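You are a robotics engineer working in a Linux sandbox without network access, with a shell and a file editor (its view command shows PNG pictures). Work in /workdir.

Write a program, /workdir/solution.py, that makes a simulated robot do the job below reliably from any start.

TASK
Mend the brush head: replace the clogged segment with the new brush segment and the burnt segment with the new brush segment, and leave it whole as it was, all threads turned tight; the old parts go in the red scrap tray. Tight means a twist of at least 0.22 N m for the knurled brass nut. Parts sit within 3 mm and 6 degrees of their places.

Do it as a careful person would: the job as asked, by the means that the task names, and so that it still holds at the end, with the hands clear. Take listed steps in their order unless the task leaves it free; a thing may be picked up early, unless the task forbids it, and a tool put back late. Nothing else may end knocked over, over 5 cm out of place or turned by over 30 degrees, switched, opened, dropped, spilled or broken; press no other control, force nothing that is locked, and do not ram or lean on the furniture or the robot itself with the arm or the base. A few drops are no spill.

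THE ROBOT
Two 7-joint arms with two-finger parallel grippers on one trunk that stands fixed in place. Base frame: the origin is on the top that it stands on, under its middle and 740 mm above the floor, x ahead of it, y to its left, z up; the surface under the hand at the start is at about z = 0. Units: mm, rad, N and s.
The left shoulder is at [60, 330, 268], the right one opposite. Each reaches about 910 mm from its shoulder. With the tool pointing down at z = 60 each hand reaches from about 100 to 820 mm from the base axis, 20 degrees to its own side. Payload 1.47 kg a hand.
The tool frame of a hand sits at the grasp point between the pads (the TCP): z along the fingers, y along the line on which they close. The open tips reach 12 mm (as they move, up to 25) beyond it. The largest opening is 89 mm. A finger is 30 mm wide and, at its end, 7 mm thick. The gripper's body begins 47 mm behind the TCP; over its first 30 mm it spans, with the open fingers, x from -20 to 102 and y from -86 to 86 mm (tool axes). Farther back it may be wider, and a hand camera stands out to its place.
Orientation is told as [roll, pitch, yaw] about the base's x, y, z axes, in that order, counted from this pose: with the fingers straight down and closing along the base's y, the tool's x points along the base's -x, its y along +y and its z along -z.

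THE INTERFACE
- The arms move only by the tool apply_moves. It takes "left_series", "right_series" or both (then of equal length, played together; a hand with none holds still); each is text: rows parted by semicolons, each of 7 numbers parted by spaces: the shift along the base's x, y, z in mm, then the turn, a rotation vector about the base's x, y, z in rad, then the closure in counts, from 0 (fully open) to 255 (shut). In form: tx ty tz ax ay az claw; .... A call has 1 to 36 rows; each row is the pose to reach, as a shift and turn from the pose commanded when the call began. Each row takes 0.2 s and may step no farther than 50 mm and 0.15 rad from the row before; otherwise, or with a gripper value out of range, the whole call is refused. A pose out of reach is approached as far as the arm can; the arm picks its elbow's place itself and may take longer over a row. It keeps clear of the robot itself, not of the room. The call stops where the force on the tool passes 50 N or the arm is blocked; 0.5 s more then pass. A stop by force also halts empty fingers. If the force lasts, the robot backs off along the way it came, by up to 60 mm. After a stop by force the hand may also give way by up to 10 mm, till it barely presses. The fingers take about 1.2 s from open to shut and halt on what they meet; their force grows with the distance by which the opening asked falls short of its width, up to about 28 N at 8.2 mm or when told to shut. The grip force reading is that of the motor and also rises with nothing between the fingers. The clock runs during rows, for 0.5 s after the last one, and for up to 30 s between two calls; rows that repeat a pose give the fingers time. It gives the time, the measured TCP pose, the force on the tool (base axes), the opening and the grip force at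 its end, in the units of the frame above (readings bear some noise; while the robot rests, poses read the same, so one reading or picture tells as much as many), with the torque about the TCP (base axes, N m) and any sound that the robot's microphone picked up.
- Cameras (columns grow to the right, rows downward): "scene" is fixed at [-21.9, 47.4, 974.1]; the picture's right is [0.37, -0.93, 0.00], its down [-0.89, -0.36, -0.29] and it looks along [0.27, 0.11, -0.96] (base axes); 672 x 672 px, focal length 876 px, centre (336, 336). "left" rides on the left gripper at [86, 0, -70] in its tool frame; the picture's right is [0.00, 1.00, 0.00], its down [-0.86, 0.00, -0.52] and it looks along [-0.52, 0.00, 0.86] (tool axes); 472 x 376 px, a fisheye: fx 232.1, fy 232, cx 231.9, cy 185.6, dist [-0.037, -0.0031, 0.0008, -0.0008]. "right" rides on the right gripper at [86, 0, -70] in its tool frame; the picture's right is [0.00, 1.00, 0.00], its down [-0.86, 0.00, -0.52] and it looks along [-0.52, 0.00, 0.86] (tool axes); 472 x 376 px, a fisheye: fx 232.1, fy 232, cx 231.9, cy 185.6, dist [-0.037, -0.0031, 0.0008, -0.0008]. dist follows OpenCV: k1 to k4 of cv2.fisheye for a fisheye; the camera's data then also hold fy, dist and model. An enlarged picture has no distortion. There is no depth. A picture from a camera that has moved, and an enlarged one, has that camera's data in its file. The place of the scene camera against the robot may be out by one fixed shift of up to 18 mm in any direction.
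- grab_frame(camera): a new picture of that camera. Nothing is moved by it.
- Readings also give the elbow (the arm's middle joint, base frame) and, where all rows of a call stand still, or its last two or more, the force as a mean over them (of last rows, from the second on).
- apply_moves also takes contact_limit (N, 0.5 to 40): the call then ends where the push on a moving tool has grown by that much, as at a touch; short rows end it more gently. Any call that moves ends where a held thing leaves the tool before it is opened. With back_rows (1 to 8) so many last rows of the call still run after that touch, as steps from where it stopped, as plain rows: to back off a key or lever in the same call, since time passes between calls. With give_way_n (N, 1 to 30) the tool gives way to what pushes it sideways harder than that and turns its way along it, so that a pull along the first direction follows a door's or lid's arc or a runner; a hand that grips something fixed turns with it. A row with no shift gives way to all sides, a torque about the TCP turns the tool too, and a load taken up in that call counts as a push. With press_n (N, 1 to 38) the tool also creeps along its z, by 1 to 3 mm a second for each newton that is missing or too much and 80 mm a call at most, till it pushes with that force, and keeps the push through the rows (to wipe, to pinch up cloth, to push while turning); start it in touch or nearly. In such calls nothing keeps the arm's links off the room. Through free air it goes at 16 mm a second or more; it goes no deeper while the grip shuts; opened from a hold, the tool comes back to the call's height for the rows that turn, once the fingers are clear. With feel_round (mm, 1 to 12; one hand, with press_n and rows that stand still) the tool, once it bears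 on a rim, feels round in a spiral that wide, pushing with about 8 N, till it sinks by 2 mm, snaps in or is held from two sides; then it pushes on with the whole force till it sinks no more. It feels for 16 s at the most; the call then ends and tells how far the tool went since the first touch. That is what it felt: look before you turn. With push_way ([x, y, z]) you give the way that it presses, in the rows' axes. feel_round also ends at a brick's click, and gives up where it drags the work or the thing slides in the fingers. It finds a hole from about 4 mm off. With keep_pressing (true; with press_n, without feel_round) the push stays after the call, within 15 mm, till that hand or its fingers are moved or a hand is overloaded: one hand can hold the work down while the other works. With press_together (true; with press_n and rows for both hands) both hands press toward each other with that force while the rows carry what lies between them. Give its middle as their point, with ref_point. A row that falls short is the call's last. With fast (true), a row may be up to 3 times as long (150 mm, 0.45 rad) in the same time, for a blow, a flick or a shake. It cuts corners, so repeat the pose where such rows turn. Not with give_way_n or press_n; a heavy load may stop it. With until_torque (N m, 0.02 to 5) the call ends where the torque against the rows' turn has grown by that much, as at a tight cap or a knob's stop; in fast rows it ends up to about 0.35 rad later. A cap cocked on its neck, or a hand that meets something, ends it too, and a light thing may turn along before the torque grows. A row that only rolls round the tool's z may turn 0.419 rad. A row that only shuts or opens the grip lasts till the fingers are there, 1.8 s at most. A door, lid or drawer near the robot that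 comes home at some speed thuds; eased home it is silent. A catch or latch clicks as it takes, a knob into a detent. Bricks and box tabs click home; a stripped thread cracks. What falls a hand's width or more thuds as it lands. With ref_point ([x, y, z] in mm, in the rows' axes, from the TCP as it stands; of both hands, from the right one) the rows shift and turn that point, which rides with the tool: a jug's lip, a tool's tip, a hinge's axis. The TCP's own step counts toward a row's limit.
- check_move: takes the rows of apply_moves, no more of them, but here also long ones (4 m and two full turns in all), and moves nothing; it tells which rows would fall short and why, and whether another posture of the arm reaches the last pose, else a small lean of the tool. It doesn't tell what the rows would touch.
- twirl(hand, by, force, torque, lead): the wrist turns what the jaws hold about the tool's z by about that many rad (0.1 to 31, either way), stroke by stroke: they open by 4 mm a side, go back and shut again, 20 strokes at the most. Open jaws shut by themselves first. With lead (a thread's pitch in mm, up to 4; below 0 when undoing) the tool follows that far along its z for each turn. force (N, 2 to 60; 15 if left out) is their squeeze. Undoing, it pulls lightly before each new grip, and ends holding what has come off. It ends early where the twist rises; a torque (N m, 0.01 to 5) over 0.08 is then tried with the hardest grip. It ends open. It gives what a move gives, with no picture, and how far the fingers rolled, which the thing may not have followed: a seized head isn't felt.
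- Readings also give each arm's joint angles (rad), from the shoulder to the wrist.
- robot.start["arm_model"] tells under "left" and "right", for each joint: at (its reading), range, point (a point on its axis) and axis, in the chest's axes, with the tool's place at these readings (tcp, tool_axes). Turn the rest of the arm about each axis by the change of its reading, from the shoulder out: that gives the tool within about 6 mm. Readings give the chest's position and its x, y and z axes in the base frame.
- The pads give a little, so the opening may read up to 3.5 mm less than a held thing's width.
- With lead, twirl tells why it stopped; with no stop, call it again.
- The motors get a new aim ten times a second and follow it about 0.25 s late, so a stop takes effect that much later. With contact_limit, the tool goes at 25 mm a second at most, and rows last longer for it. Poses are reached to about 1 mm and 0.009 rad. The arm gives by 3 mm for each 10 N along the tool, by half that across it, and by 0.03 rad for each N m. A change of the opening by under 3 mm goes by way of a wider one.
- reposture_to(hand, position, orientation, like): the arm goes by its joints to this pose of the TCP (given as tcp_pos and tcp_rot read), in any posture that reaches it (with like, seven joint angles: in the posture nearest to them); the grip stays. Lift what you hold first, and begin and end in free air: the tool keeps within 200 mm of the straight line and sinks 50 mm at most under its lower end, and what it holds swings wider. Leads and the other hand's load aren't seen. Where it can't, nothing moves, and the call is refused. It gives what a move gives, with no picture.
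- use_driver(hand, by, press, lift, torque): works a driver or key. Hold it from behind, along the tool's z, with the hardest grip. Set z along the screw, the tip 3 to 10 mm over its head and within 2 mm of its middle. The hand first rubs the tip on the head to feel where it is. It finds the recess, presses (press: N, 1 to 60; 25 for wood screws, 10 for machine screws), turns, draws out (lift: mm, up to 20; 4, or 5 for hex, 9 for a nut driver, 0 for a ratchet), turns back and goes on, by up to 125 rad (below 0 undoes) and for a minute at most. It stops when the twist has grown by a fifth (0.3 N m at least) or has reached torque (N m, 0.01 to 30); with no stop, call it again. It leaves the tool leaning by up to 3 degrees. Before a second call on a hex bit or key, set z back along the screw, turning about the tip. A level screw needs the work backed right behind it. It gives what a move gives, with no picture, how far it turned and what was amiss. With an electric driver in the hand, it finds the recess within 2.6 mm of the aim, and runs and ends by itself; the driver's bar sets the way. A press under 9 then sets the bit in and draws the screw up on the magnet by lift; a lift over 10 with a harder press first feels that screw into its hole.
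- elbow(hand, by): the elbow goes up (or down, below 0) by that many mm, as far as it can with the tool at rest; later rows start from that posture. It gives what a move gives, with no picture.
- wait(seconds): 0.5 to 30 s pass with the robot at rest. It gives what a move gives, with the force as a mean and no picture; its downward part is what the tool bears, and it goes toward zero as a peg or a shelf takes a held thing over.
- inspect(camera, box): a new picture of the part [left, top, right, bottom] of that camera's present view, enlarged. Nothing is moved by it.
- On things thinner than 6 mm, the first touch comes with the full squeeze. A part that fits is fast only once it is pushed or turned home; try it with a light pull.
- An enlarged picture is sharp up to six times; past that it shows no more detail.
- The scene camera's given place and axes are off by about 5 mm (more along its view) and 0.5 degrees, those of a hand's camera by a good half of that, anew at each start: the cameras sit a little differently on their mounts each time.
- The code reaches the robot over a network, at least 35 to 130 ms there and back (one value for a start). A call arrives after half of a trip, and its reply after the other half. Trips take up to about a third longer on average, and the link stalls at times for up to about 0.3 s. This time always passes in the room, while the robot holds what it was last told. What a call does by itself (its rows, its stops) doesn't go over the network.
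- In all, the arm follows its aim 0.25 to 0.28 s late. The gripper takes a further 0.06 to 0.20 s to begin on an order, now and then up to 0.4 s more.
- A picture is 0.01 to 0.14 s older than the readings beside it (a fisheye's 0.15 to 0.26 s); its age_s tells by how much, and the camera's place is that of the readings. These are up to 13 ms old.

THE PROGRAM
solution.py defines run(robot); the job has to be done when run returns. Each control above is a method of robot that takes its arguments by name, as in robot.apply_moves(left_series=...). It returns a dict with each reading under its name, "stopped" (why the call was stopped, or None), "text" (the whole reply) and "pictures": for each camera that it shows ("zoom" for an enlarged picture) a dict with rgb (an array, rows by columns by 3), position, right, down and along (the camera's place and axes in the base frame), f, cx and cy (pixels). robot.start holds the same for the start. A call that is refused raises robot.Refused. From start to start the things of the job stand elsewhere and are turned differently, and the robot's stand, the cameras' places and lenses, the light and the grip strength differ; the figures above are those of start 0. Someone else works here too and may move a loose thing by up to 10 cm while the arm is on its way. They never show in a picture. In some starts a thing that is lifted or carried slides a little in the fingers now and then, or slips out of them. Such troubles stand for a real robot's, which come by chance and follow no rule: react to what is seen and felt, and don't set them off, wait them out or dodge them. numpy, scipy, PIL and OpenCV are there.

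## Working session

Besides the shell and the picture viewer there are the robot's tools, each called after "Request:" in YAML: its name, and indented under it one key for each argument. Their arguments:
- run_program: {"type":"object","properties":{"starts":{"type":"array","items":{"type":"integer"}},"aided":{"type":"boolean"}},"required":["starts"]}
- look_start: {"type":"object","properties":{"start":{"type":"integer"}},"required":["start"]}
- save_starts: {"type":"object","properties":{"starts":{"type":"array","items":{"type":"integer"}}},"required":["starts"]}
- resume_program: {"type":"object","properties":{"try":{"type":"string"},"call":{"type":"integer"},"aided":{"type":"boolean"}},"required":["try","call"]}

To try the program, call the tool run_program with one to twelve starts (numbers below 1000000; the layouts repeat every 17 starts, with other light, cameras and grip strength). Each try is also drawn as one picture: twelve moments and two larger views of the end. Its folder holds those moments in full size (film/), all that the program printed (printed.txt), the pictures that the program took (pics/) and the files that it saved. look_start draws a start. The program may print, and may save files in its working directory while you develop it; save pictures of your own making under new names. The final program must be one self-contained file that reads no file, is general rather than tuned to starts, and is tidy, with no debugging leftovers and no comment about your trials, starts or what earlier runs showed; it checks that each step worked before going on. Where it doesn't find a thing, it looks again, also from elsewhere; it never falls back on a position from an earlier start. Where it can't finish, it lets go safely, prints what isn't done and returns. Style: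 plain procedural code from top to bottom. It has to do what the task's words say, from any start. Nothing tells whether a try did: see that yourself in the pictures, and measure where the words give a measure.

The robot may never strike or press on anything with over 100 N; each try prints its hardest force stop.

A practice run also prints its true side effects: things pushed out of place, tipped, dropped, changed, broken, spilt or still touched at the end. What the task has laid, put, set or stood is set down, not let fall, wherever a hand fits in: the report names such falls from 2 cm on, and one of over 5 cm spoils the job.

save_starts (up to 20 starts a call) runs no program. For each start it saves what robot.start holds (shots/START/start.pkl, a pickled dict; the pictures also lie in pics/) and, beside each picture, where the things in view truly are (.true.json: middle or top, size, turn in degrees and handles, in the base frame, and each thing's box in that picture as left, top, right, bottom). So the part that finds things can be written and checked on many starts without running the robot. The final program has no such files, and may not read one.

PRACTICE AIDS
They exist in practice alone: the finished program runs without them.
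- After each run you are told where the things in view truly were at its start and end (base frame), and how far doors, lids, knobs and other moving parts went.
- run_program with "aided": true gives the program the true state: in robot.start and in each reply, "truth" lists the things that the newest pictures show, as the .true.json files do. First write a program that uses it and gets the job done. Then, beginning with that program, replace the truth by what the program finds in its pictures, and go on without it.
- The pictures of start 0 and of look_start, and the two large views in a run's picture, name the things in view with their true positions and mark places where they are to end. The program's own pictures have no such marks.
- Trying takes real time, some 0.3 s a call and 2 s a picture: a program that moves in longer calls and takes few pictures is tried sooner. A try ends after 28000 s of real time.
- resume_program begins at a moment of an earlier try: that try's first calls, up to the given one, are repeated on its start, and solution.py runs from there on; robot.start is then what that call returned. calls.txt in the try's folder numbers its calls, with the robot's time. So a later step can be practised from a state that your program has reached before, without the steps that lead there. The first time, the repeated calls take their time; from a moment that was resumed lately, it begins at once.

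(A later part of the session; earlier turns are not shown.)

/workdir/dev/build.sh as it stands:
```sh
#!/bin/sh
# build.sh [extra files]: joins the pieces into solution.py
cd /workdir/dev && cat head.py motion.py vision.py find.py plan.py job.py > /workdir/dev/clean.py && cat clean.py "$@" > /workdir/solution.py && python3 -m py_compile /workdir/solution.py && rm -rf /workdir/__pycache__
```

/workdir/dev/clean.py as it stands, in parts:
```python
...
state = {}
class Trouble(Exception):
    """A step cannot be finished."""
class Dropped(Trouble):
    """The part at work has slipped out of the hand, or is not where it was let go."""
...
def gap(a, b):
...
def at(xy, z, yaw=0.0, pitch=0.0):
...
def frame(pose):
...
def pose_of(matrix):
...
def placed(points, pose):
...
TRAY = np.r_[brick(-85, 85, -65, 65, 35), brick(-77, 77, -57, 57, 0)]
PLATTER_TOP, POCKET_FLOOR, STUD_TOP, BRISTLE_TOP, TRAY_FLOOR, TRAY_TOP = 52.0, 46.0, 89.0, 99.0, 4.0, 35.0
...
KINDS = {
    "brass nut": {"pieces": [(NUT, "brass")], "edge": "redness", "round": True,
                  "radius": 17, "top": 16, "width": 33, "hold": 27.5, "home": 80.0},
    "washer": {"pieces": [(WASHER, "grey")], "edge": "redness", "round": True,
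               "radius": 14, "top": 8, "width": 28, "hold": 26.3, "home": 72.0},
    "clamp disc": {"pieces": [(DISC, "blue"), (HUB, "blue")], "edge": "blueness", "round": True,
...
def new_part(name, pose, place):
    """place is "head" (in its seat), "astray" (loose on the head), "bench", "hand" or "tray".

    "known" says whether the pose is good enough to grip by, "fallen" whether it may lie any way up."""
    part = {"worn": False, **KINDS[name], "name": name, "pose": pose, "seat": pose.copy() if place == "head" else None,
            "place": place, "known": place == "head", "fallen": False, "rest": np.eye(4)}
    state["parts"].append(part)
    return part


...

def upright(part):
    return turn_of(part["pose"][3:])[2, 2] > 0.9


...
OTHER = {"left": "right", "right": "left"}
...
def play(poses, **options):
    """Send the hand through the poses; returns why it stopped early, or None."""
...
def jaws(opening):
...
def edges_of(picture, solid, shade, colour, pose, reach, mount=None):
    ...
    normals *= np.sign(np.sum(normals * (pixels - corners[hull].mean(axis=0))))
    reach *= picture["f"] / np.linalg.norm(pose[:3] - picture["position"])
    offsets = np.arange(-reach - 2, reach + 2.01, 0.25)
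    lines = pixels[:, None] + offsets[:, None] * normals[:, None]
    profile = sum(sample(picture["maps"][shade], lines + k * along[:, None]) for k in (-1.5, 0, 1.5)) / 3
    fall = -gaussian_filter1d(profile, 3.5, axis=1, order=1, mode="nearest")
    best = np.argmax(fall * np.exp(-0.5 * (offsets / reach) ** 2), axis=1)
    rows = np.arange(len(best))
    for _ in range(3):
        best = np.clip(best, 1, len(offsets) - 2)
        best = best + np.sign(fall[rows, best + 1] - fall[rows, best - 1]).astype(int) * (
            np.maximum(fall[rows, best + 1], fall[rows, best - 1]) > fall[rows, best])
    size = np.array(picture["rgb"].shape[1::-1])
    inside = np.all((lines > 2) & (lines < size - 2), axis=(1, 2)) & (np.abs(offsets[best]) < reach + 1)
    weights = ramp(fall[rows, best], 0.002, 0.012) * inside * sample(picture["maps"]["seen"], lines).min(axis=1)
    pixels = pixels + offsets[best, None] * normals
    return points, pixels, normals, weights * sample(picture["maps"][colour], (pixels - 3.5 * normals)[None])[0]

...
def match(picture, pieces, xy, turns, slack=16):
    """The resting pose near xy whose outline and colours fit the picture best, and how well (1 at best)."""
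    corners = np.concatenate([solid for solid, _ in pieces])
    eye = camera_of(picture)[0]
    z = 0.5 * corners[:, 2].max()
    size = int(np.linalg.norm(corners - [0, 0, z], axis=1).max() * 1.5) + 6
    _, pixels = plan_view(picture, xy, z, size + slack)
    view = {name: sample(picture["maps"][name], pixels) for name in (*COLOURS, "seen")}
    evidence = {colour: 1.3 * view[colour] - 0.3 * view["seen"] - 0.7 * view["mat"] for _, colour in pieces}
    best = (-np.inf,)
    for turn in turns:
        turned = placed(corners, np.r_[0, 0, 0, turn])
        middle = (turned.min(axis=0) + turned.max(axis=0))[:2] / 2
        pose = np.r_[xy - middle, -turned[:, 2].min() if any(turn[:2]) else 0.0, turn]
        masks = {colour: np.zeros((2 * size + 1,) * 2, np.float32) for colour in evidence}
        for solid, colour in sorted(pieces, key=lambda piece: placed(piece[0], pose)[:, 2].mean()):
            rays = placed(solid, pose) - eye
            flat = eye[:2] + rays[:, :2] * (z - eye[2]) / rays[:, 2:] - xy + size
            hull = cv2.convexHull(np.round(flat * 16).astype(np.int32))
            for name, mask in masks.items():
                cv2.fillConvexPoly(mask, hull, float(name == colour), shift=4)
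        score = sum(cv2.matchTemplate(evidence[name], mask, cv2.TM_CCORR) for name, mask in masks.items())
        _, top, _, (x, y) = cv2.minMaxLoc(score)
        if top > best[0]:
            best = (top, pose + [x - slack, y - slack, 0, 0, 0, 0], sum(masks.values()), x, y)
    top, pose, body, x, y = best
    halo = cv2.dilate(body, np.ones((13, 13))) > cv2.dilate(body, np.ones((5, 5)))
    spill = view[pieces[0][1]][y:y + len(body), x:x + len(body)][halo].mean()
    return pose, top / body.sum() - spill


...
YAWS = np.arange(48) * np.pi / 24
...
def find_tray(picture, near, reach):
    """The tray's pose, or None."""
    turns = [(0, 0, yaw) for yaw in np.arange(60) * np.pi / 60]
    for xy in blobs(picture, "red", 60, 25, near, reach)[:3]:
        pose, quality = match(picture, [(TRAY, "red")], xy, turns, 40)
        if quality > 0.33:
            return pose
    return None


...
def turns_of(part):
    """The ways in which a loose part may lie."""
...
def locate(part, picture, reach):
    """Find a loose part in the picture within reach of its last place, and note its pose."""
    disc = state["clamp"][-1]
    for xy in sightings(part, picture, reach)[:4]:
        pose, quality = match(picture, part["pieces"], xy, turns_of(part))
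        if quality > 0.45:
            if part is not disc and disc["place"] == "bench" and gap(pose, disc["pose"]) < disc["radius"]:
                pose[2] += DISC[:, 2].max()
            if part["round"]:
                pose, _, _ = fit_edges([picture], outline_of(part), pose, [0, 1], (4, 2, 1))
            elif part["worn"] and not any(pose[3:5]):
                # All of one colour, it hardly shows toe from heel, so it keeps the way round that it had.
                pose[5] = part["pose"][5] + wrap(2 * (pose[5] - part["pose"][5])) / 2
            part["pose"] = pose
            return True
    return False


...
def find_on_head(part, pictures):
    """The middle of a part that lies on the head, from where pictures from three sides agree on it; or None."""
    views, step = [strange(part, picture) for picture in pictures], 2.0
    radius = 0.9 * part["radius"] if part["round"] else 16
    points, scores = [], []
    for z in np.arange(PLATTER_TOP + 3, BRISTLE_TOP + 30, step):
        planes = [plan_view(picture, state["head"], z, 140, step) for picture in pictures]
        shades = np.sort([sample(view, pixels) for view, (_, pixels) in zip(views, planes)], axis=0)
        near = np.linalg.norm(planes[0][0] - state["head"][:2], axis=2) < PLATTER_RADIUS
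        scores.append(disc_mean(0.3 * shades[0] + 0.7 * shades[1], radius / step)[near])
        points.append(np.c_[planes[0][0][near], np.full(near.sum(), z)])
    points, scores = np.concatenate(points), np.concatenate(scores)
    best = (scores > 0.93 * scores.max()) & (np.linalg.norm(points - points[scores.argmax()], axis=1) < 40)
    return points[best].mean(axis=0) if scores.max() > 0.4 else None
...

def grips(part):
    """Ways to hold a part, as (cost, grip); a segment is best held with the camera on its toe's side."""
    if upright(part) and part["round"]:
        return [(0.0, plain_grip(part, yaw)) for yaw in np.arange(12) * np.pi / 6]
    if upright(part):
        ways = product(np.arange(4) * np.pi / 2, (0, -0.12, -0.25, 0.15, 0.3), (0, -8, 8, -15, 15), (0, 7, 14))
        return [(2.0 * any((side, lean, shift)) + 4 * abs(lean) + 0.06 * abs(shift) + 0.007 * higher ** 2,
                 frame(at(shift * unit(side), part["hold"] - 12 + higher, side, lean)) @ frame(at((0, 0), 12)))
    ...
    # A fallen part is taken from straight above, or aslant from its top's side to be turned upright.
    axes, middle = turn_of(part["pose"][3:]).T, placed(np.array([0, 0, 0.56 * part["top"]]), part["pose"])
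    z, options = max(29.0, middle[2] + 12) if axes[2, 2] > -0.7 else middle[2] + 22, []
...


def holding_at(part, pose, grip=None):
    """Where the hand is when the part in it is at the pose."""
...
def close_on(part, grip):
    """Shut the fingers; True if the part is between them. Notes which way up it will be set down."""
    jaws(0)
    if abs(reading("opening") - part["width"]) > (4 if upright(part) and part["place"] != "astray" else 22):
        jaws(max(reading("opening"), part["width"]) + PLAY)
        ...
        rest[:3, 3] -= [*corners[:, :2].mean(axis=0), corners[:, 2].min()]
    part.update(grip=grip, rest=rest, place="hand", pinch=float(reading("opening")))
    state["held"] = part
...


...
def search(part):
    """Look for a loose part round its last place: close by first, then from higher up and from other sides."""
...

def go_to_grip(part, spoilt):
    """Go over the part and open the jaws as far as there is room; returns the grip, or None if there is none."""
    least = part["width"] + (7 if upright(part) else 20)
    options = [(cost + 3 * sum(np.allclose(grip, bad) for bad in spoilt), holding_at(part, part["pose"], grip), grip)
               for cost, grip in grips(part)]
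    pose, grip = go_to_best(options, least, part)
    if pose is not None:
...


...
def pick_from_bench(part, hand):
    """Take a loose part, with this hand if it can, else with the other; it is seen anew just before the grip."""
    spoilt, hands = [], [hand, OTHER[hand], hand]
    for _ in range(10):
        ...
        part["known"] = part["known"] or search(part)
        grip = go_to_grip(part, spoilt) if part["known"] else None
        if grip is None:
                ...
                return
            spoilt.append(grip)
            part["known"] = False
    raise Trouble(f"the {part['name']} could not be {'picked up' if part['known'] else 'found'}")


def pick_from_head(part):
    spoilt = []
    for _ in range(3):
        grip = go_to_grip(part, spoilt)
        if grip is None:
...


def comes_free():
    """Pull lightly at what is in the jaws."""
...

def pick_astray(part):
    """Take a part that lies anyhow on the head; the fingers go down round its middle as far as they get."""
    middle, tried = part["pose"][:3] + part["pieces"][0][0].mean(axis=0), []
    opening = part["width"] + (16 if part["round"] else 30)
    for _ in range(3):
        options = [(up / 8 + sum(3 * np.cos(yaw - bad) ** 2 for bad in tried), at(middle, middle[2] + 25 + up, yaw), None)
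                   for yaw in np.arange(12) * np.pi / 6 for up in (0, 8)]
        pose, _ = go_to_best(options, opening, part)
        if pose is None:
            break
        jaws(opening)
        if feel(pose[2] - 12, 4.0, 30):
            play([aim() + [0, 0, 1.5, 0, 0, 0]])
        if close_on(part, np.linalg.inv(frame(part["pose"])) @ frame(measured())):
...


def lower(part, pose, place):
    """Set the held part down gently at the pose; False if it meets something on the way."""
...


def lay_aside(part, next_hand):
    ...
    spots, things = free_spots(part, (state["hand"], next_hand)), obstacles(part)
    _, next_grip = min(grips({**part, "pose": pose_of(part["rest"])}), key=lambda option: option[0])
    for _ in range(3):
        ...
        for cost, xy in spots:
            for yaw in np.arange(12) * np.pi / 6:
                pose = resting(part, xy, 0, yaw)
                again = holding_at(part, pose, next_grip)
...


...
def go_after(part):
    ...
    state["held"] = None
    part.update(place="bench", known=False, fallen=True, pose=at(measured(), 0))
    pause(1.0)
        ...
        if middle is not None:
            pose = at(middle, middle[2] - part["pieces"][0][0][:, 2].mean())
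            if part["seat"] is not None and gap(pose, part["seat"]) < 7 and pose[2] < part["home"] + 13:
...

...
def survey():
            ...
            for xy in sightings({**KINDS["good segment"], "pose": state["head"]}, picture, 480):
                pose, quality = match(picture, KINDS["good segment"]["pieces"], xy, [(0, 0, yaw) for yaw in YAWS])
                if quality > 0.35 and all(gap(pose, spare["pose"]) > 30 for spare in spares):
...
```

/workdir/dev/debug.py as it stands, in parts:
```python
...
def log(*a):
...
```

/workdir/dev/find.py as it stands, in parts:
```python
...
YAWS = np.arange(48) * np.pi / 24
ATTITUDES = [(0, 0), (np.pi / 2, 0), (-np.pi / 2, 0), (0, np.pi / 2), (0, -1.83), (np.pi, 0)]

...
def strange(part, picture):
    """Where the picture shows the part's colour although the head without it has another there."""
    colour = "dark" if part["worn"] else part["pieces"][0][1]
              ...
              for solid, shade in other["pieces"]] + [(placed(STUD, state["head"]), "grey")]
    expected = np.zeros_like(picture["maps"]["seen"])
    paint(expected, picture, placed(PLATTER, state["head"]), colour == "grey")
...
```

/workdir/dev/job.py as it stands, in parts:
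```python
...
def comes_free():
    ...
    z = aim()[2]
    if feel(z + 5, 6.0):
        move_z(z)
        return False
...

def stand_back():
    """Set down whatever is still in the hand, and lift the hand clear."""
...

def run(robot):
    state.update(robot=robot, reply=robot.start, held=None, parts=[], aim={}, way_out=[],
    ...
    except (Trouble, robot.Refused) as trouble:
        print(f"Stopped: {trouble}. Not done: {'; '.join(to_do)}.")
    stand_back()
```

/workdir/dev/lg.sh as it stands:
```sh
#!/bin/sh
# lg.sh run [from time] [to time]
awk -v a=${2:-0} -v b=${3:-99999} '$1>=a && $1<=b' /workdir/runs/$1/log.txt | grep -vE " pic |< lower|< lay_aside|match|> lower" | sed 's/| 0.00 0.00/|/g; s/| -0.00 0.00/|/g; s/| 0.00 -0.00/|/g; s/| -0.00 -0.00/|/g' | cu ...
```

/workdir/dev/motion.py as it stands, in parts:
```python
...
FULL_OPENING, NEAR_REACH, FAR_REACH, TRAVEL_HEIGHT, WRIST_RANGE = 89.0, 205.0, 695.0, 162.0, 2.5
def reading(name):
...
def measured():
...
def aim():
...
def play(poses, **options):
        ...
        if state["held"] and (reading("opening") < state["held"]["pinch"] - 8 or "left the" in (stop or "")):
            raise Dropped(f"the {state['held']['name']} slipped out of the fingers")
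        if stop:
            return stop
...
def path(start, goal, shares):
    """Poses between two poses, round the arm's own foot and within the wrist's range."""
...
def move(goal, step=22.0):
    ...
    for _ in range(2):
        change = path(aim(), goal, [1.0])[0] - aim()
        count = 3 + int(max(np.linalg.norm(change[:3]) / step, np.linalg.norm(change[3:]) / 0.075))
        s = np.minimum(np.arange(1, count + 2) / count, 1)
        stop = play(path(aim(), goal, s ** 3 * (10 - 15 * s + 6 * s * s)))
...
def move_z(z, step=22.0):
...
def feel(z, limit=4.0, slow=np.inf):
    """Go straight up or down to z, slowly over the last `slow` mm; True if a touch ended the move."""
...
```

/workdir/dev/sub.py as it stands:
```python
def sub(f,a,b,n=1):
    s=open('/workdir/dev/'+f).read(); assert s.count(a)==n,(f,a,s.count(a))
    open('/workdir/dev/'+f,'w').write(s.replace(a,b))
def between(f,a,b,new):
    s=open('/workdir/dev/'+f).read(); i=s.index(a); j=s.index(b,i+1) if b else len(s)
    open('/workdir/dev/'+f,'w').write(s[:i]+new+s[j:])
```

```bash
cd /workdir; W=150 dev/lg.sh 024_start36 | grep -vE "turn_nut|close_on brass nut True|fit_edges" | awk '$1>125' | tail -42; echo; W=150 dev/lg.sh 024_start35 | grep -vE "turn_nut|close_on brass nut True|fit_edges" | awk '$1>125 && $1<520' | head -50
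```

```text
  262  feel 31.50 5.00 8 -> False z 32.20 F [1.4, -0.4, 0.1] op 38.40
  264  close_on washer True op 28.10 [221.2 142.4 31.2 | 2.09] wrist -0.19
  264 > lay_aside washer left
  271  go_to_best 96 -> [354.4 3.1 26.3 | 1.57] wrist -0.7 span 440
  278   feel 1.30 4.00 41 -> True z 27.20 F [-0.4, 0.8, 0.6] op 28.10
  282   let_go washer bench [354.4 3.1 0.0 | -0.52]
  282 > pick_from_bench brass nut left
  282  > search brass nut
  287   go_to_best 24 -> [242.4 115.1 170.0 | 1.57] wrist -0.7 span 282
  287   locate brass nut True [277.8 108.1 4.7 | 0.00] TRUE-err [-0.2, 0.1] z15.0 dyaw 40.0
  287  < search True
  293  go_to_best 12 -> [277.8 108.1 32.2 | 0.00] wrist -2.3 span 311
  297  locate brass nut True [262.5 108.8 21.7 | 1.57 0.00 1.44] TRUE-err [-15.5, 0.8] z15.0 dyaw 122.5
  299  check_move: left hand would fall short: row 6.., 14 (row 6: joint 4 at its end (1 is at the shoulder); short by 4.0 mm and 0.471 rad; another 
  316  go_to_best 4 -> [255.5 109.7 33.7 | 0.00 0.95 3.01] wrist 0.7 span 295
  319  locate brass nut True [278.5 108.0 4.7 | 0.00] TRUE-err [0.5, -0.0] z15.0 dyaw 40.0
  322  check_move: left hand would fall short: row 5.., 14 (row 5: joint 6, 7 at its end (1 is at the shoulder); short by 4.0 mm and 0.332 rad; anoth
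  338  go_to_best 12 -> [278.5 108.0 32.2 | 0.00] wrist -2.3 span 312
  342  locate brass nut True [262.5 108.8 21.7 | 1.57 0.00 1.44] TRUE-err [-15.5, 0.8] z15.0 dyaw 122.5
  344  check_move: left hand would fall short: row 5.., 14 (row 5: the arm would meet the robot's body; short by 1.0 mm and 0.192 rad; another postur
  361  go_to_best 4 -> [255.5 109.7 33.7 | 0.00 0.95 3.01] wrist 0.7 span 295
  364  locate brass nut True [278.1 107.7 4.7 | 0.00] TRUE-err [0.1, -0.3] z15.0 dyaw 40.0
  367  check_move: left hand would fall short: row 5.., 14 (row 5: joint 6, 7 at its end (1 is at the shoulder); short by 4.0 mm and 0.332 rad; anoth
  384  go_to_best 12 -> [278.1 107.7 32.2 | 0.00] wrist -2.3 span 311
  387  locate brass nut True [262.5 109.1 21.7 | 1.57 0.00 1.44] TRUE-err [-15.5, 1.1] z15.0 dyaw 122.5
  389  check_move: left hand would fall short: row 5.., 14 (row 5: the arm would meet the robot's body; short by 1.0 mm and 0.192 rad; another postur
  406  go_to_best 4 -> [255.5 110.0 33.7 | 0.00 0.95 3.01] wrist 0.7 span 294
  409  locate brass nut True [278.4 108.1 4.7 | 0.00] TRUE-err [0.4, 0.1] z15.0 dyaw 40.0
  412  check_move: left hand would fall short: row 5.., 14 (row 5: joint 6, 7 at its end (1 is at the shoulder); short by 4.0 mm and 0.332 rad; anoth
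  428  go_to_best 12 -> [278.4 108.1 32.2 | 0.00] wrist -2.3 span 311
  432  locate brass nut True [262.8 108.8 21.7 | 1.57 0.00 1.44] TRUE-err [-15.2, 0.8] z15.0 dyaw 122.5
  434  check_move: left hand would fall short: row 5.., 14 (row 5: the arm would meet the robot's body; short by 1.0 mm and 0.192 rad; another postur
  451  go_to_best 4 -> [255.8 109.7 33.7 | 0.00 0.95 3.01] wrist 0.7 span 295
  454  locate brass nut True [278.2 108.1 4.7 | 0.00] TRUE-err [0.2, 0.1] z15.0 dyaw 40.0
  457  check_move: left hand would fall short: row 5.., 14 (row 5: joint 6, 7 at its end (1 is at the shoulder); short by 4.0 mm and 0.332 rad; anoth
  474  go_to_best 12 -> [278.2 108.1 32.2 | 0.00] wrist -2.3 span 311
  477  locate brass nut True [262.9 109.0 21.7 | 1.57 0.00 1.44] TRUE-err [-15.1, 1.0] z15.0 dyaw 122.5
  480  check_move: left hand would fall short: row 5.., 14 (row 5: the arm would meet the robot's body; short by 1.0 mm and 0.192 rad; another postur
  496  go_to_best 4 -> [255.9 109.9 33.7 | 0.00 0.95 3.01] wrist 0.7 span 295
  500  locate brass nut True [278.2 108.0 4.7 | 0.00] TRUE-err [0.2, 0.0] z15.0 dyaw 40.0
  500 ! pick_from_bench Trouble the brass nut could not be picked up
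  500 > stand_back

  131  feel 122.05 6.00 -> False z 121.40 F [0.3, 0.6, -0.5] op 34.20
  134 FORCED DROP (put_by, nut, 0, seat, 0) [434.6 129.7 162.0 | 5.15]
  137 > go_after brass nut
  157  find_on_head brass nut [396.8, 122.7, 77.6] TRUE-err [-2.2, -1.3] z75.0 dyaw -150.0
  157 > pick_from_head washer
  158  go_to_best 12 -> [434.5 130.0 98.3 | 0.52] wrist -2.1 span 425
  164  feel 98.80 5.00 8 -> False z 98.60 F [-0.6, 0.9, -0.3] op 38.90
  166  close_on washer True op 25.60 [434.2 130.3 98.5 | 0.53] wrist -2.13
  170 FORCED DROP (put_by, washer, 1, seat, 0) [435.0 130.8 161.9 | 0.52]
  173 > go_after washer
  204  find_on_head washer [459.7, 107.6, 61.5] TRUE-err [-0.3, -0.4] z62.0 dyaw 100.0
  204 > pick_from_head clamp disc
  211  go_to_best 12 -> [434.5 130.0 86.0 | 2.62] wrist -0.0 span 425
  216  feel 86.50 5.00 8 -> True z 102.90 F [2.9, -0.7, -0.2] op 46.10
  229  go_to_best 12 -> [434.5 130.0 86.0 | -0.52] wrist 3.1 span 425
  232  feel 86.50 5.00 8 -> True z 113.00 F [-0.3, -1.1, 0.1] op 46.10
  244  go_to_best 12 -> [434.5 130.0 86.0 | 2.62] wrist -0.0 span 425
  247  feel 86.50 5.00 8 -> True z 111.70 F [-0.1, 0.0, 0.0] op 46.10
  247 ! pick_from_head Dropped the clamp disc could not be gripped in its seat
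  247 > go_after clamp disc
  274  find_on_head clamp disc [435.5, 133.4, 60.1] TRUE-err [1.5, 2.4] z63.0 dyaw 135.0
  274 > pick_from_head clamp disc
  282  go_to_best 12 -> [434.5 130.0 86.0 | 2.62] wrist -0.0 span 425
  287  feel 86.50 5.00 8 -> True z 111.70 F [0.1, -0.4, 0.4] op 45.60
  299  go_to_best 12 -> [434.5 130.0 86.0 | -0.52] wrist 3.1 span 425
  302  feel 86.50 5.00 8 -> True z 111.70 F [0.7, -0.2, 0.6] op 45.90
  314  go_to_best 12 -> [434.5 130.0 86.0 | 2.62] wrist -0.0 span 425
  317  feel 86.50 5.00 8 -> True z 111.70 F [0.0, -0.5, -0.9] op 45.60
  317 ! pick_from_head Dropped the clamp disc could not be gripped in its seat
  317 > go_after clamp disc
  345  find_on_head clamp disc [435.4, 133.5, 60.0] TRUE-err [1.4, 2.5] z63.0 dyaw 135.0
  345 > pick_from_head clamp disc
  352  go_to_best 12 -> [434.5 130.0 86.0 | 2.62] wrist -0.0 span 425
  357  feel 86.50 5.00 8 -> True z 111.40 F [1.5, 0.1, 0.8] op 45.50
  369  go_to_best 12 -> [434.5 130.0 86.0 | -0.52] wrist 3.1 span 425
  372  feel 86.50 5.00 8 -> True z 111.30 F [0.9, 0.1, 1.3] op 45.50
  384  go_to_best 12 -> [434.5 130.0 86.0 | 2.62] wrist -0.0 span 425
  388  feel 86.50 5.00 8 -> True z 111.60 F [-0.4, -0.2, 1.3] op 45.50
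  388 ! pick_from_head Dropped the clamp disc could not be gripped in its seat
  388 > go_after clamp disc
  415  find_on_head clamp disc [435.5, 133.4, 60.1] TRUE-err [1.5, 2.4] z63.0 dyaw 135.0
  415 > pick_from_head clamp disc
  422  go_to_best 12 -> [434.5 130.0 86.0 | 2.62] wrist -0.0 span 425
  428  feel 86.50 5.00 8 -> True z 111.30 F [-0.2, -0.9, 1.9] op 46.10
  440  go_to_best 12 -> [434.5 130.0 86.0 | -0.52] wrist 3.1 span 425
  443  feel 86.50 5.00 8 -> True z 110.50 F [0.2, -0.7, 0.3] op 46.10
  455  go_to_best 12 -> [434.5 130.0 86.0 | 2.62] wrist -0.0 span 425
  458  feel 86.50 5.00 8 -> True z 109.50 F [0.2, 0.2, 0.4] op 46.10
  458 ! pick_from_head Dropped the clamp disc could not be gripped in its seat
  458 > go_after clamp disc
```

```bash
cd /workdir/dev; cat > t.py <<'E'
from sub import *
sub('motion.py','''        change = path(aim(), goal, [1.0])[0] - aim()
        count = 3 + int(max(np.linalg.norm(change[:3]) / step, np.linalg.norm(change[3:]) / 0.075))
''','''        rates = 30 * np.diff(path(aim(), goal, np.linspace(0, 1, 31)), axis=0)
        count = 3 + int(max(np.linalg.norm(rates[:, :3], axis=1).max() / step, np.linalg.norm(rates[0, 3:]) / 0.075))
''')
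sub('motion.py','''            raise Dropped(f"the {state['held']['name']} slipped out of the fingers")
''','''            name, state["held"] = state["held"]["name"], None
            raise Dropped(f"the {name} slipped out of the fingers")
''')
sub('job.py','''    if feel(z + 5, 6.0):
        move_z(z)''','''    if feel(z + 5, 6.0) or measured()[2] < z + 2.7:
        move_z(z)''')
between('job.py','def stand_back():','def run(robot):','''def attempt(step, *arguments):
    try:
        step(*arguments)
    except (Trouble, state["robot"].Refused) as trouble:
        print(f"While standing back: {trouble}.")


def stand_back():
    """Set down whatever is still in the hand, and lift the hand clear."""
    part = state["held"]
    if part and part["place"] == "hand":
        attempt(lay_aside, part, state["hand"])
        if state["held"]:
            attempt(feel, part["hold"] - 5)
    state["held"] = None
    attempt(jaws, np.clip(reading("opening") + 12, 50, FULL_OPENING))
    attempt(climb, 300)


''')
sub('job.py','''Not done: {'; '.join(to_do)}.")
    stand_back()''','''Not done: {'; '.join(to_do)}.")
    finally:
        stand_back()''')
sub('find.py','expected = np.zeros_like(picture["maps"]["seen"])','expected = np.ones_like(picture["maps"]["seen"])')
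sub('find.py','"""Where the picture shows the part\'s colour although the head without it has another there."""','"""Where the picture shows the part\'s colour on the head, although the head without it has another there."""')
sub('find.py','(0, np.pi / 2), (0, -1.83)','(0, 1.56), (0, -1.83)')
E
python3 t.py; cd ..; W=150 dev/lg.sh 024_start44 | grep -vE "turn_nut|close_on brass nut True|fit_edges" | awk '$1>260' | head -36;  W=150 dev/lg.sh 024_start43 | grep -vE "turn_nut|close_on brass nut True|fit_edges" | grep -A22 "FORCED DROP (scrap"
```

```text
  262  locate good segment True [194.4 132.1 0.0 | 5.24] TRUE-err [-0.6, -0.7] z26.0 dyaw 0.0
  267  feel 47.50 5.00 8 -> False z 47.50 F [0.8, 0.6, 0.6] op 44.90
  268  close_on good segment True op 32.00 [194.4 131.7 47.6 | -1.05] wrist 3.07
  275 FORCED DROP (seat_segment, good, 25, 2.00, 0) [430.7 156.4 162.1 | 5.23]
  278 > go_after good segment
  300  find_on_head good segment [442.4, 159.5, 79.8] TRUE-err [2.4, -5.0] z93.0 dyaw 132.0
  300 > pick_astray good segment
  300  go_to_best 24 -> None 
  300 ! pick_astray Dropped the good segment could not be taken off the head
  300 > go_after good segment
  331  find_on_head good segment [442.5, 159.4, 80.0] TRUE-err [2.5, -5.1] z93.0 dyaw 132.0
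  331 > pick_astray good segment
  331  go_to_best 24 -> None 
  331 ! pick_astray Dropped the good segment could not be taken off the head
  331 > go_after good segment
  362  find_on_head good segment [442.4, 159.4, 80.3] TRUE-err [2.5, -5.2] z93.0 dyaw 132.0
  362 > pick_astray good segment
  362  go_to_best 24 -> None 
  362 ! pick_astray Dropped the good segment could not be taken off the head
  362 > go_after good segment
  394  find_on_head good segment [442.4, 159.5, 80.2] TRUE-err [2.5, -5.0] z93.0 dyaw 132.0
  394 > pick_astray good segment
  394  go_to_best 24 -> None 
  394 ! pick_astray Dropped the good segment could not be taken off the head
  394 > go_after good segment
  425  find_on_head good segment [442.7, 159.7, 80.4] TRUE-err [2.7, -4.9] z93.0 dyaw 132.0
  425 > pick_astray good segment
  425  go_to_best 24 -> None 
  425 ! pick_astray Dropped the good segment could not be taken off the head
  425 > go_after good segment
  456  find_on_head good segment [442.7, 159.5, 79.9] TRUE-err [2.7, -5.0] z93.0 dyaw 132.0
  456 > pick_astray good segment
  456  go_to_best 24 -> None 
  456 ! pick_astray Dropped the good segment could not be taken off the head
  456 > go_after good segment
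  488  find_on_head good segment [442.6, 159.6, 80.0] TRUE-err [2.7, -5.0] z93.0 dyaw 132.0
  317 FORCED DROP (scrap, burnt, 0, tray, 0.30) [223.9 38.1 162.0 | -0.00 0.30 3.41]
  320 > go_after burnt segment
  324 > pick_from_bench burnt segment right
  324  > search burnt segment
  327   go_to_best 24 -> [224.0 37.7 170.0 | 3.41] wrist -0.9 span 403
  327   locate burnt segment True [252.1 -17.9 29.1 | 0.00 -1.83 5.89] TRUE-err [14.4, -8.4] z21.0 dyaw 89.5
  327  < search True
  327  go_to_best 2 -> None 
  327  > take_turn left
  327   check_move: right hand would fall short: row 5.., 7 (row 5: the arm would meet the other arm; short by 16.0 mm and 0.0 rad; no clear posture r
  339  go_to_best 2 -> None 
  339  > take_turn right
  344  go_to_best 2 -> None 
  344 ! pick_from_bench Trouble the burnt segment could not be picked up
  344 > pick_from_bench good segment right
  344  > search good segment
  348   go_to_best 24 -> [263.7 -282.9 170.0 | 2.15] wrist -1.2 span 209
  348   locate good segment True [226.5 -224.5 0.0 | 4.45] TRUE-err [-1.0, 0.3] z26.0 dyaw 0.0
  348  < search True
  352  go_to_best 300 -> [240.9 -228.4 47.0 | 2.88] wrist -0.8 span 208
  355  locate good segment True [228.0 -224.5 0.0 | 4.45] TRUE-err [0.6, 0.3] z26.0 dyaw 0.0
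  359  feel 47.50 5.00 8 -> False z 47.10 F [-0.7, 0.2, 0.3] op 45.20
  362  close_on good segment True op 30.40 [242.9 -228.3 47.3 | 2.88] wrist -0.77
```

```bash
cd /workdir/dev; cat > t.py <<'E'
from sub import *
sub('vision.py','''    """The resting pose near xy whose outline and colours fit the picture best, and how well (1 at best)."""
''','''    """The resting pose near xy whose outline and colours fit the picture best, and how well (1 at best).

    Also returns, for each of the turns, its score followed by its best pose."""
''')
sub('vision.py','''    best = (-np.inf,)
''','''    best, fits = (-np.inf,), []
''')
sub('vision.py','''        if top > best[0]:
            best = (top, pose + [x - slack, y - slack, 0, 0, 0, 0], sum(masks.values()), x, y)
''','''        pose[:2] += [x - slack, y - slack]
        fits.append([top, *pose])
        if top > best[0]:
            best = (top, pose, sum(masks.values()), x, y)
''')
sub('vision.py','return pose, top / body.sum() - spill','return pose, top / body.sum() - spill, np.array(fits)')
sub('find.py','pose, quality = match(picture, [(TRAY','pose, quality, _ = match(picture, [(TRAY')
sub('job.py','pose, quality = match(picture, KINDS','pose, quality, _ = match(picture, KINDS')
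sub('find.py','''        pose, quality = match(picture, part["pieces"], xy, turns_of(part))
        if quality > 0.45:
''','''        pose, quality, fits = match(picture, part["pieces"], xy, turns_of(part))
        if quality > 0.45:
            stayed = gap(middle_of(part, pose), middle_of(part, part["pose"])) < 13
            part["scores"] = fits[:, 0] + stayed * part["scores"]
            pose = fits[part["scores"].argmax(), 1:]
''')
sub('head.py','''def upright(part):''','''def middle_of(part, pose):
    return placed(np.array([0, 0, 0.56 * part["top"]]), pose)


def upright(part):''')
sub('head.py','''    "known" says whether the pose is good enough to grip by, "fallen" whether it may lie any way up."""''',
'''    "known" says whether the pose is good enough to grip by, "fallen" whether it may lie any way up; "scores" adds
    up how well each way fitted since it was last touched, and "spoilt" lists the grips that have failed since."""''')
sub('head.py','''"fallen": False, "rest": np.eye(4)}''','''"fallen": False, "rest": np.eye(4), "scores": 0.0, "spoilt": []}''')
sub('job.py','''placed(np.array([0, 0, 0.56 * part["top"]]), part["pose"])''','''middle_of(part, part["pose"])''')
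sub('job.py','''    jaws(0)
    if abs(''','''    jaws(0)
    part["scores"] = 0.0
    if abs(''')
sub('job.py','''place="hand", pinch=float(reading("opening")))''','''place="hand", pinch=float(reading("opening")), spoilt=[])''')
sub('job.py','def go_to_grip(part, spoilt):','def go_to_grip(part):')
sub('job.py','''    least = part["width"] + (7 if upright(part) else 20)
    options = [(cost + 3 * sum(np.allclose(grip, bad) for bad in spoilt), holding_at(part, part["pose"], grip), grip)
               for cost, grip in grips(part)]
''','''    least, options = part["width"] + (30 if part["place"] == "astray" and not part["round"] else 7 if in_order(part) else 18), []
    for cost, grip in grips(part):
        cost += sum(1.5 * (abs(grip[:3, 1] @ bad[:3, 1]) > 0.9) + 1.5 * np.allclose(grip, bad) for bad in part["spoilt"])
        options.append((cost, holding_at(part, part["pose"], grip), grip))
''')
sub('job.py','''(4 if upright(part) and part["place"] != "astray" else 22)''','''(4 if in_order(part) else 22)''')
sub('job.py','''def grips(part):
    """Ways to hold a part, as (cost, grip); a segment is best held with the camera on its toe's side."""
''','''def in_order(part):
    return upright(part) and part["place"] != "astray"


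def grips(part):
    """Ways to hold a part, as (cost, grip); a segment is best held with the camera on its toe's side."""
    if part["place"] == "astray":
        return [(up / 8, frame(at((0, 0), 0.56 * part["top"] + 25 + up, yaw))) for yaw in YAWS[::4] for up in (0, 8, 16, 24)]
''')
sub('job.py','for yaw in np.arange(12) * np.pi / 6]\n    if upright(part):','for yaw in YAWS[::4]]\n    if upright(part):')
sub('job.py','''    spoilt, hands = [], [hand, OTHER[hand], hand]''','''    hands = [hand, OTHER[hand], hand]''')
sub('job.py','go_to_grip(part, spoilt) if','go_to_grip(part) if')
sub('job.py','''            spoilt.append(grip)
            part["known"] = False''','''            part["spoilt"].append(grip)
            part["known"] = False''')
sub('job.py','''    spoilt = []
    for _ in range(3):
        grip = go_to_grip(part, spoilt)''','''    for _ in range(3):
        grip = go_to_grip(part)''')
sub('job.py','''        spoilt.append(grip)
    raise Dropped(f"the {part['name']} could not be gripped''','''        part["spoilt"].append(grip)
    raise Dropped(f"the {part['name']} could not be gripped''')
between('job.py','def pick_astray(part):','def lower(','''def pick_astray(part):
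    """Take a part that lies anyhow on the head; the fingers go down round its middle as far as they get."""
    grip, spoilt = go_to_grip(part), part["spoilt"]
    if grip is None:
        raise Trouble(f"the hand cannot get at the {part['name']}")
    if feel(middle_of(part, part["pose"])[2] + 13, 4.0, 36):
        play([aim() + [0, 0, 1.5, 0, 0, 0]])
    if not close_on(part, np.linalg.inv(frame(part["pose"])) @ frame(measured())) or not comes_free():
        part["spoilt"] = [*spoilt, grip]
        raise Dropped(f"the {part['name']} did not come off the head")


''')
sub('job.py','''part.update(place="bench", known=False, fallen=True, pose=at(measured(), 0))''','''part.update(place="bench", known=False, fallen=True, pose=at(measured(), 0), scores=0.0)''')
sub('job.py','''            pose = at(middle, middle[2] - part["pieces"][0][0][:, 2].mean())''','''            pose = at(middle, middle[2] - 0.56 * part["top"])''')
sub('job.py','''    _, next_grip = min(grips({**part, "pose": pose_of(part["rest"])}), key=lambda option: option[0])''','''    _, next_grip = min(grips({**part, "pose": pose_of(part["rest"])}), key=lambda option: option[0])''')
sub('job.py','''            for yaw in np.arange(12) * np.pi / 6:
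                pose = resting''','''            for yaw in YAWS[::4]:
                pose = resting''')
sub('find.py','''    for z in np.arange(PLATTER_TOP + 3, BRISTLE_TOP + 30, step):''','''    for z in np.arange(PLATTER_TOP + 3, BRISTLE_TOP + min(part["radius"], 25), step):''')
E
python3 t.py; grep -n "\"fallen\"\|fallen=" *.py | grep -v "clean.py\|^t.py\|skel"
```

```text
find.py:73:        return [(0, 0, 0)] + [(np.pi / 2, 0, yaw) for yaw in YAWS[:24] if part["fallen"] and part["radius"] < 20]
find.py:74:    return [(*attitude, yaw) for attitude in (ATTITUDES if part["fallen"] else ATTITUDES[:1]) for yaw in YAWS]
head.py:109:    "known" says whether the pose is good enough to grip by, "fallen" whether it may lie any way up; "scores" adds
head.py:112:            "place": place, "known": place == "head", "fallen": False, "rest": np.eye(4), "scores": 0.0, "spoilt": []}
job.py:66:    part["fallen"] = not np.allclose(part["rest"], np.eye(4))
job.py:437:    part.update(place="bench", known=False, fallen=True, pose=at(measured(), 0), scores=0.0)
job.py:471:                part.update(known=False, fallen=True)
```

```bash
cd /workdir; cat > dev/drops.py <<'E'
# ---- dev only: lets go of parts at random moments of their way, to exercise the recovery
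import os, re
_m = re.search(r'start(\d+)', os.getcwd()); _S = int(_m[1]) if _m else 0
_rng = np.random.default_rng(_S); _C = {'at': None, 'n': {}}
_ODDS = {} if _S < 5000 else {'washer': (1, 0.5, 1, 0.5)} if _S < 6000 else {'washer': (0,), 'brass nut': (0.35, 0.35), 'clamp disc': (0.25, 0.25), 'good segment': (0.25, 0.25), 'clogged segment': (0.25,), 'burnt segment': (0.25,)}
_close_on, _play = close_on, play
def close_on(part, grip):
    r = _close_on(part, grip); _C['at'] = None; _C['fresh'] = r
    return r
def play(poses, **options):
    part = state['held']
    if part and part['place'] == 'hand' and 'press_n' not in options and 'until_torque' not in options:
        if _C.get('fresh'):
            _C['fresh'] = False; k = _C['n'][part['name']] = _C['n'].get(part['name'], -1) + 1; odds = _ODDS.get(part['name'], ())
            if k < len(odds) and _rng.random() < odds[k]: _C['at'] = int(_rng.uniform(4, 16) if _rng.random() < 0.4 else _rng.uniform(14, 48))
        if _C['at'] is not None:
            if _C['at'] >= len(poses): _C['at'] -= len(poses)
            else:
                k, _C['at'] = _C['at'], None
                if _play(poses[:k + 1], **options): return 'stopped'
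                log('FORCED DROP', part, aim(), 'r', gap(aim(), state['head'])); state['held'] = None; jaws(part['pinch'] + 5)
                raise Dropped('dev drop')
    return _play(poses, **options)
E
dev/build.sh debug.py drops.py
```

```text
(no output)
```

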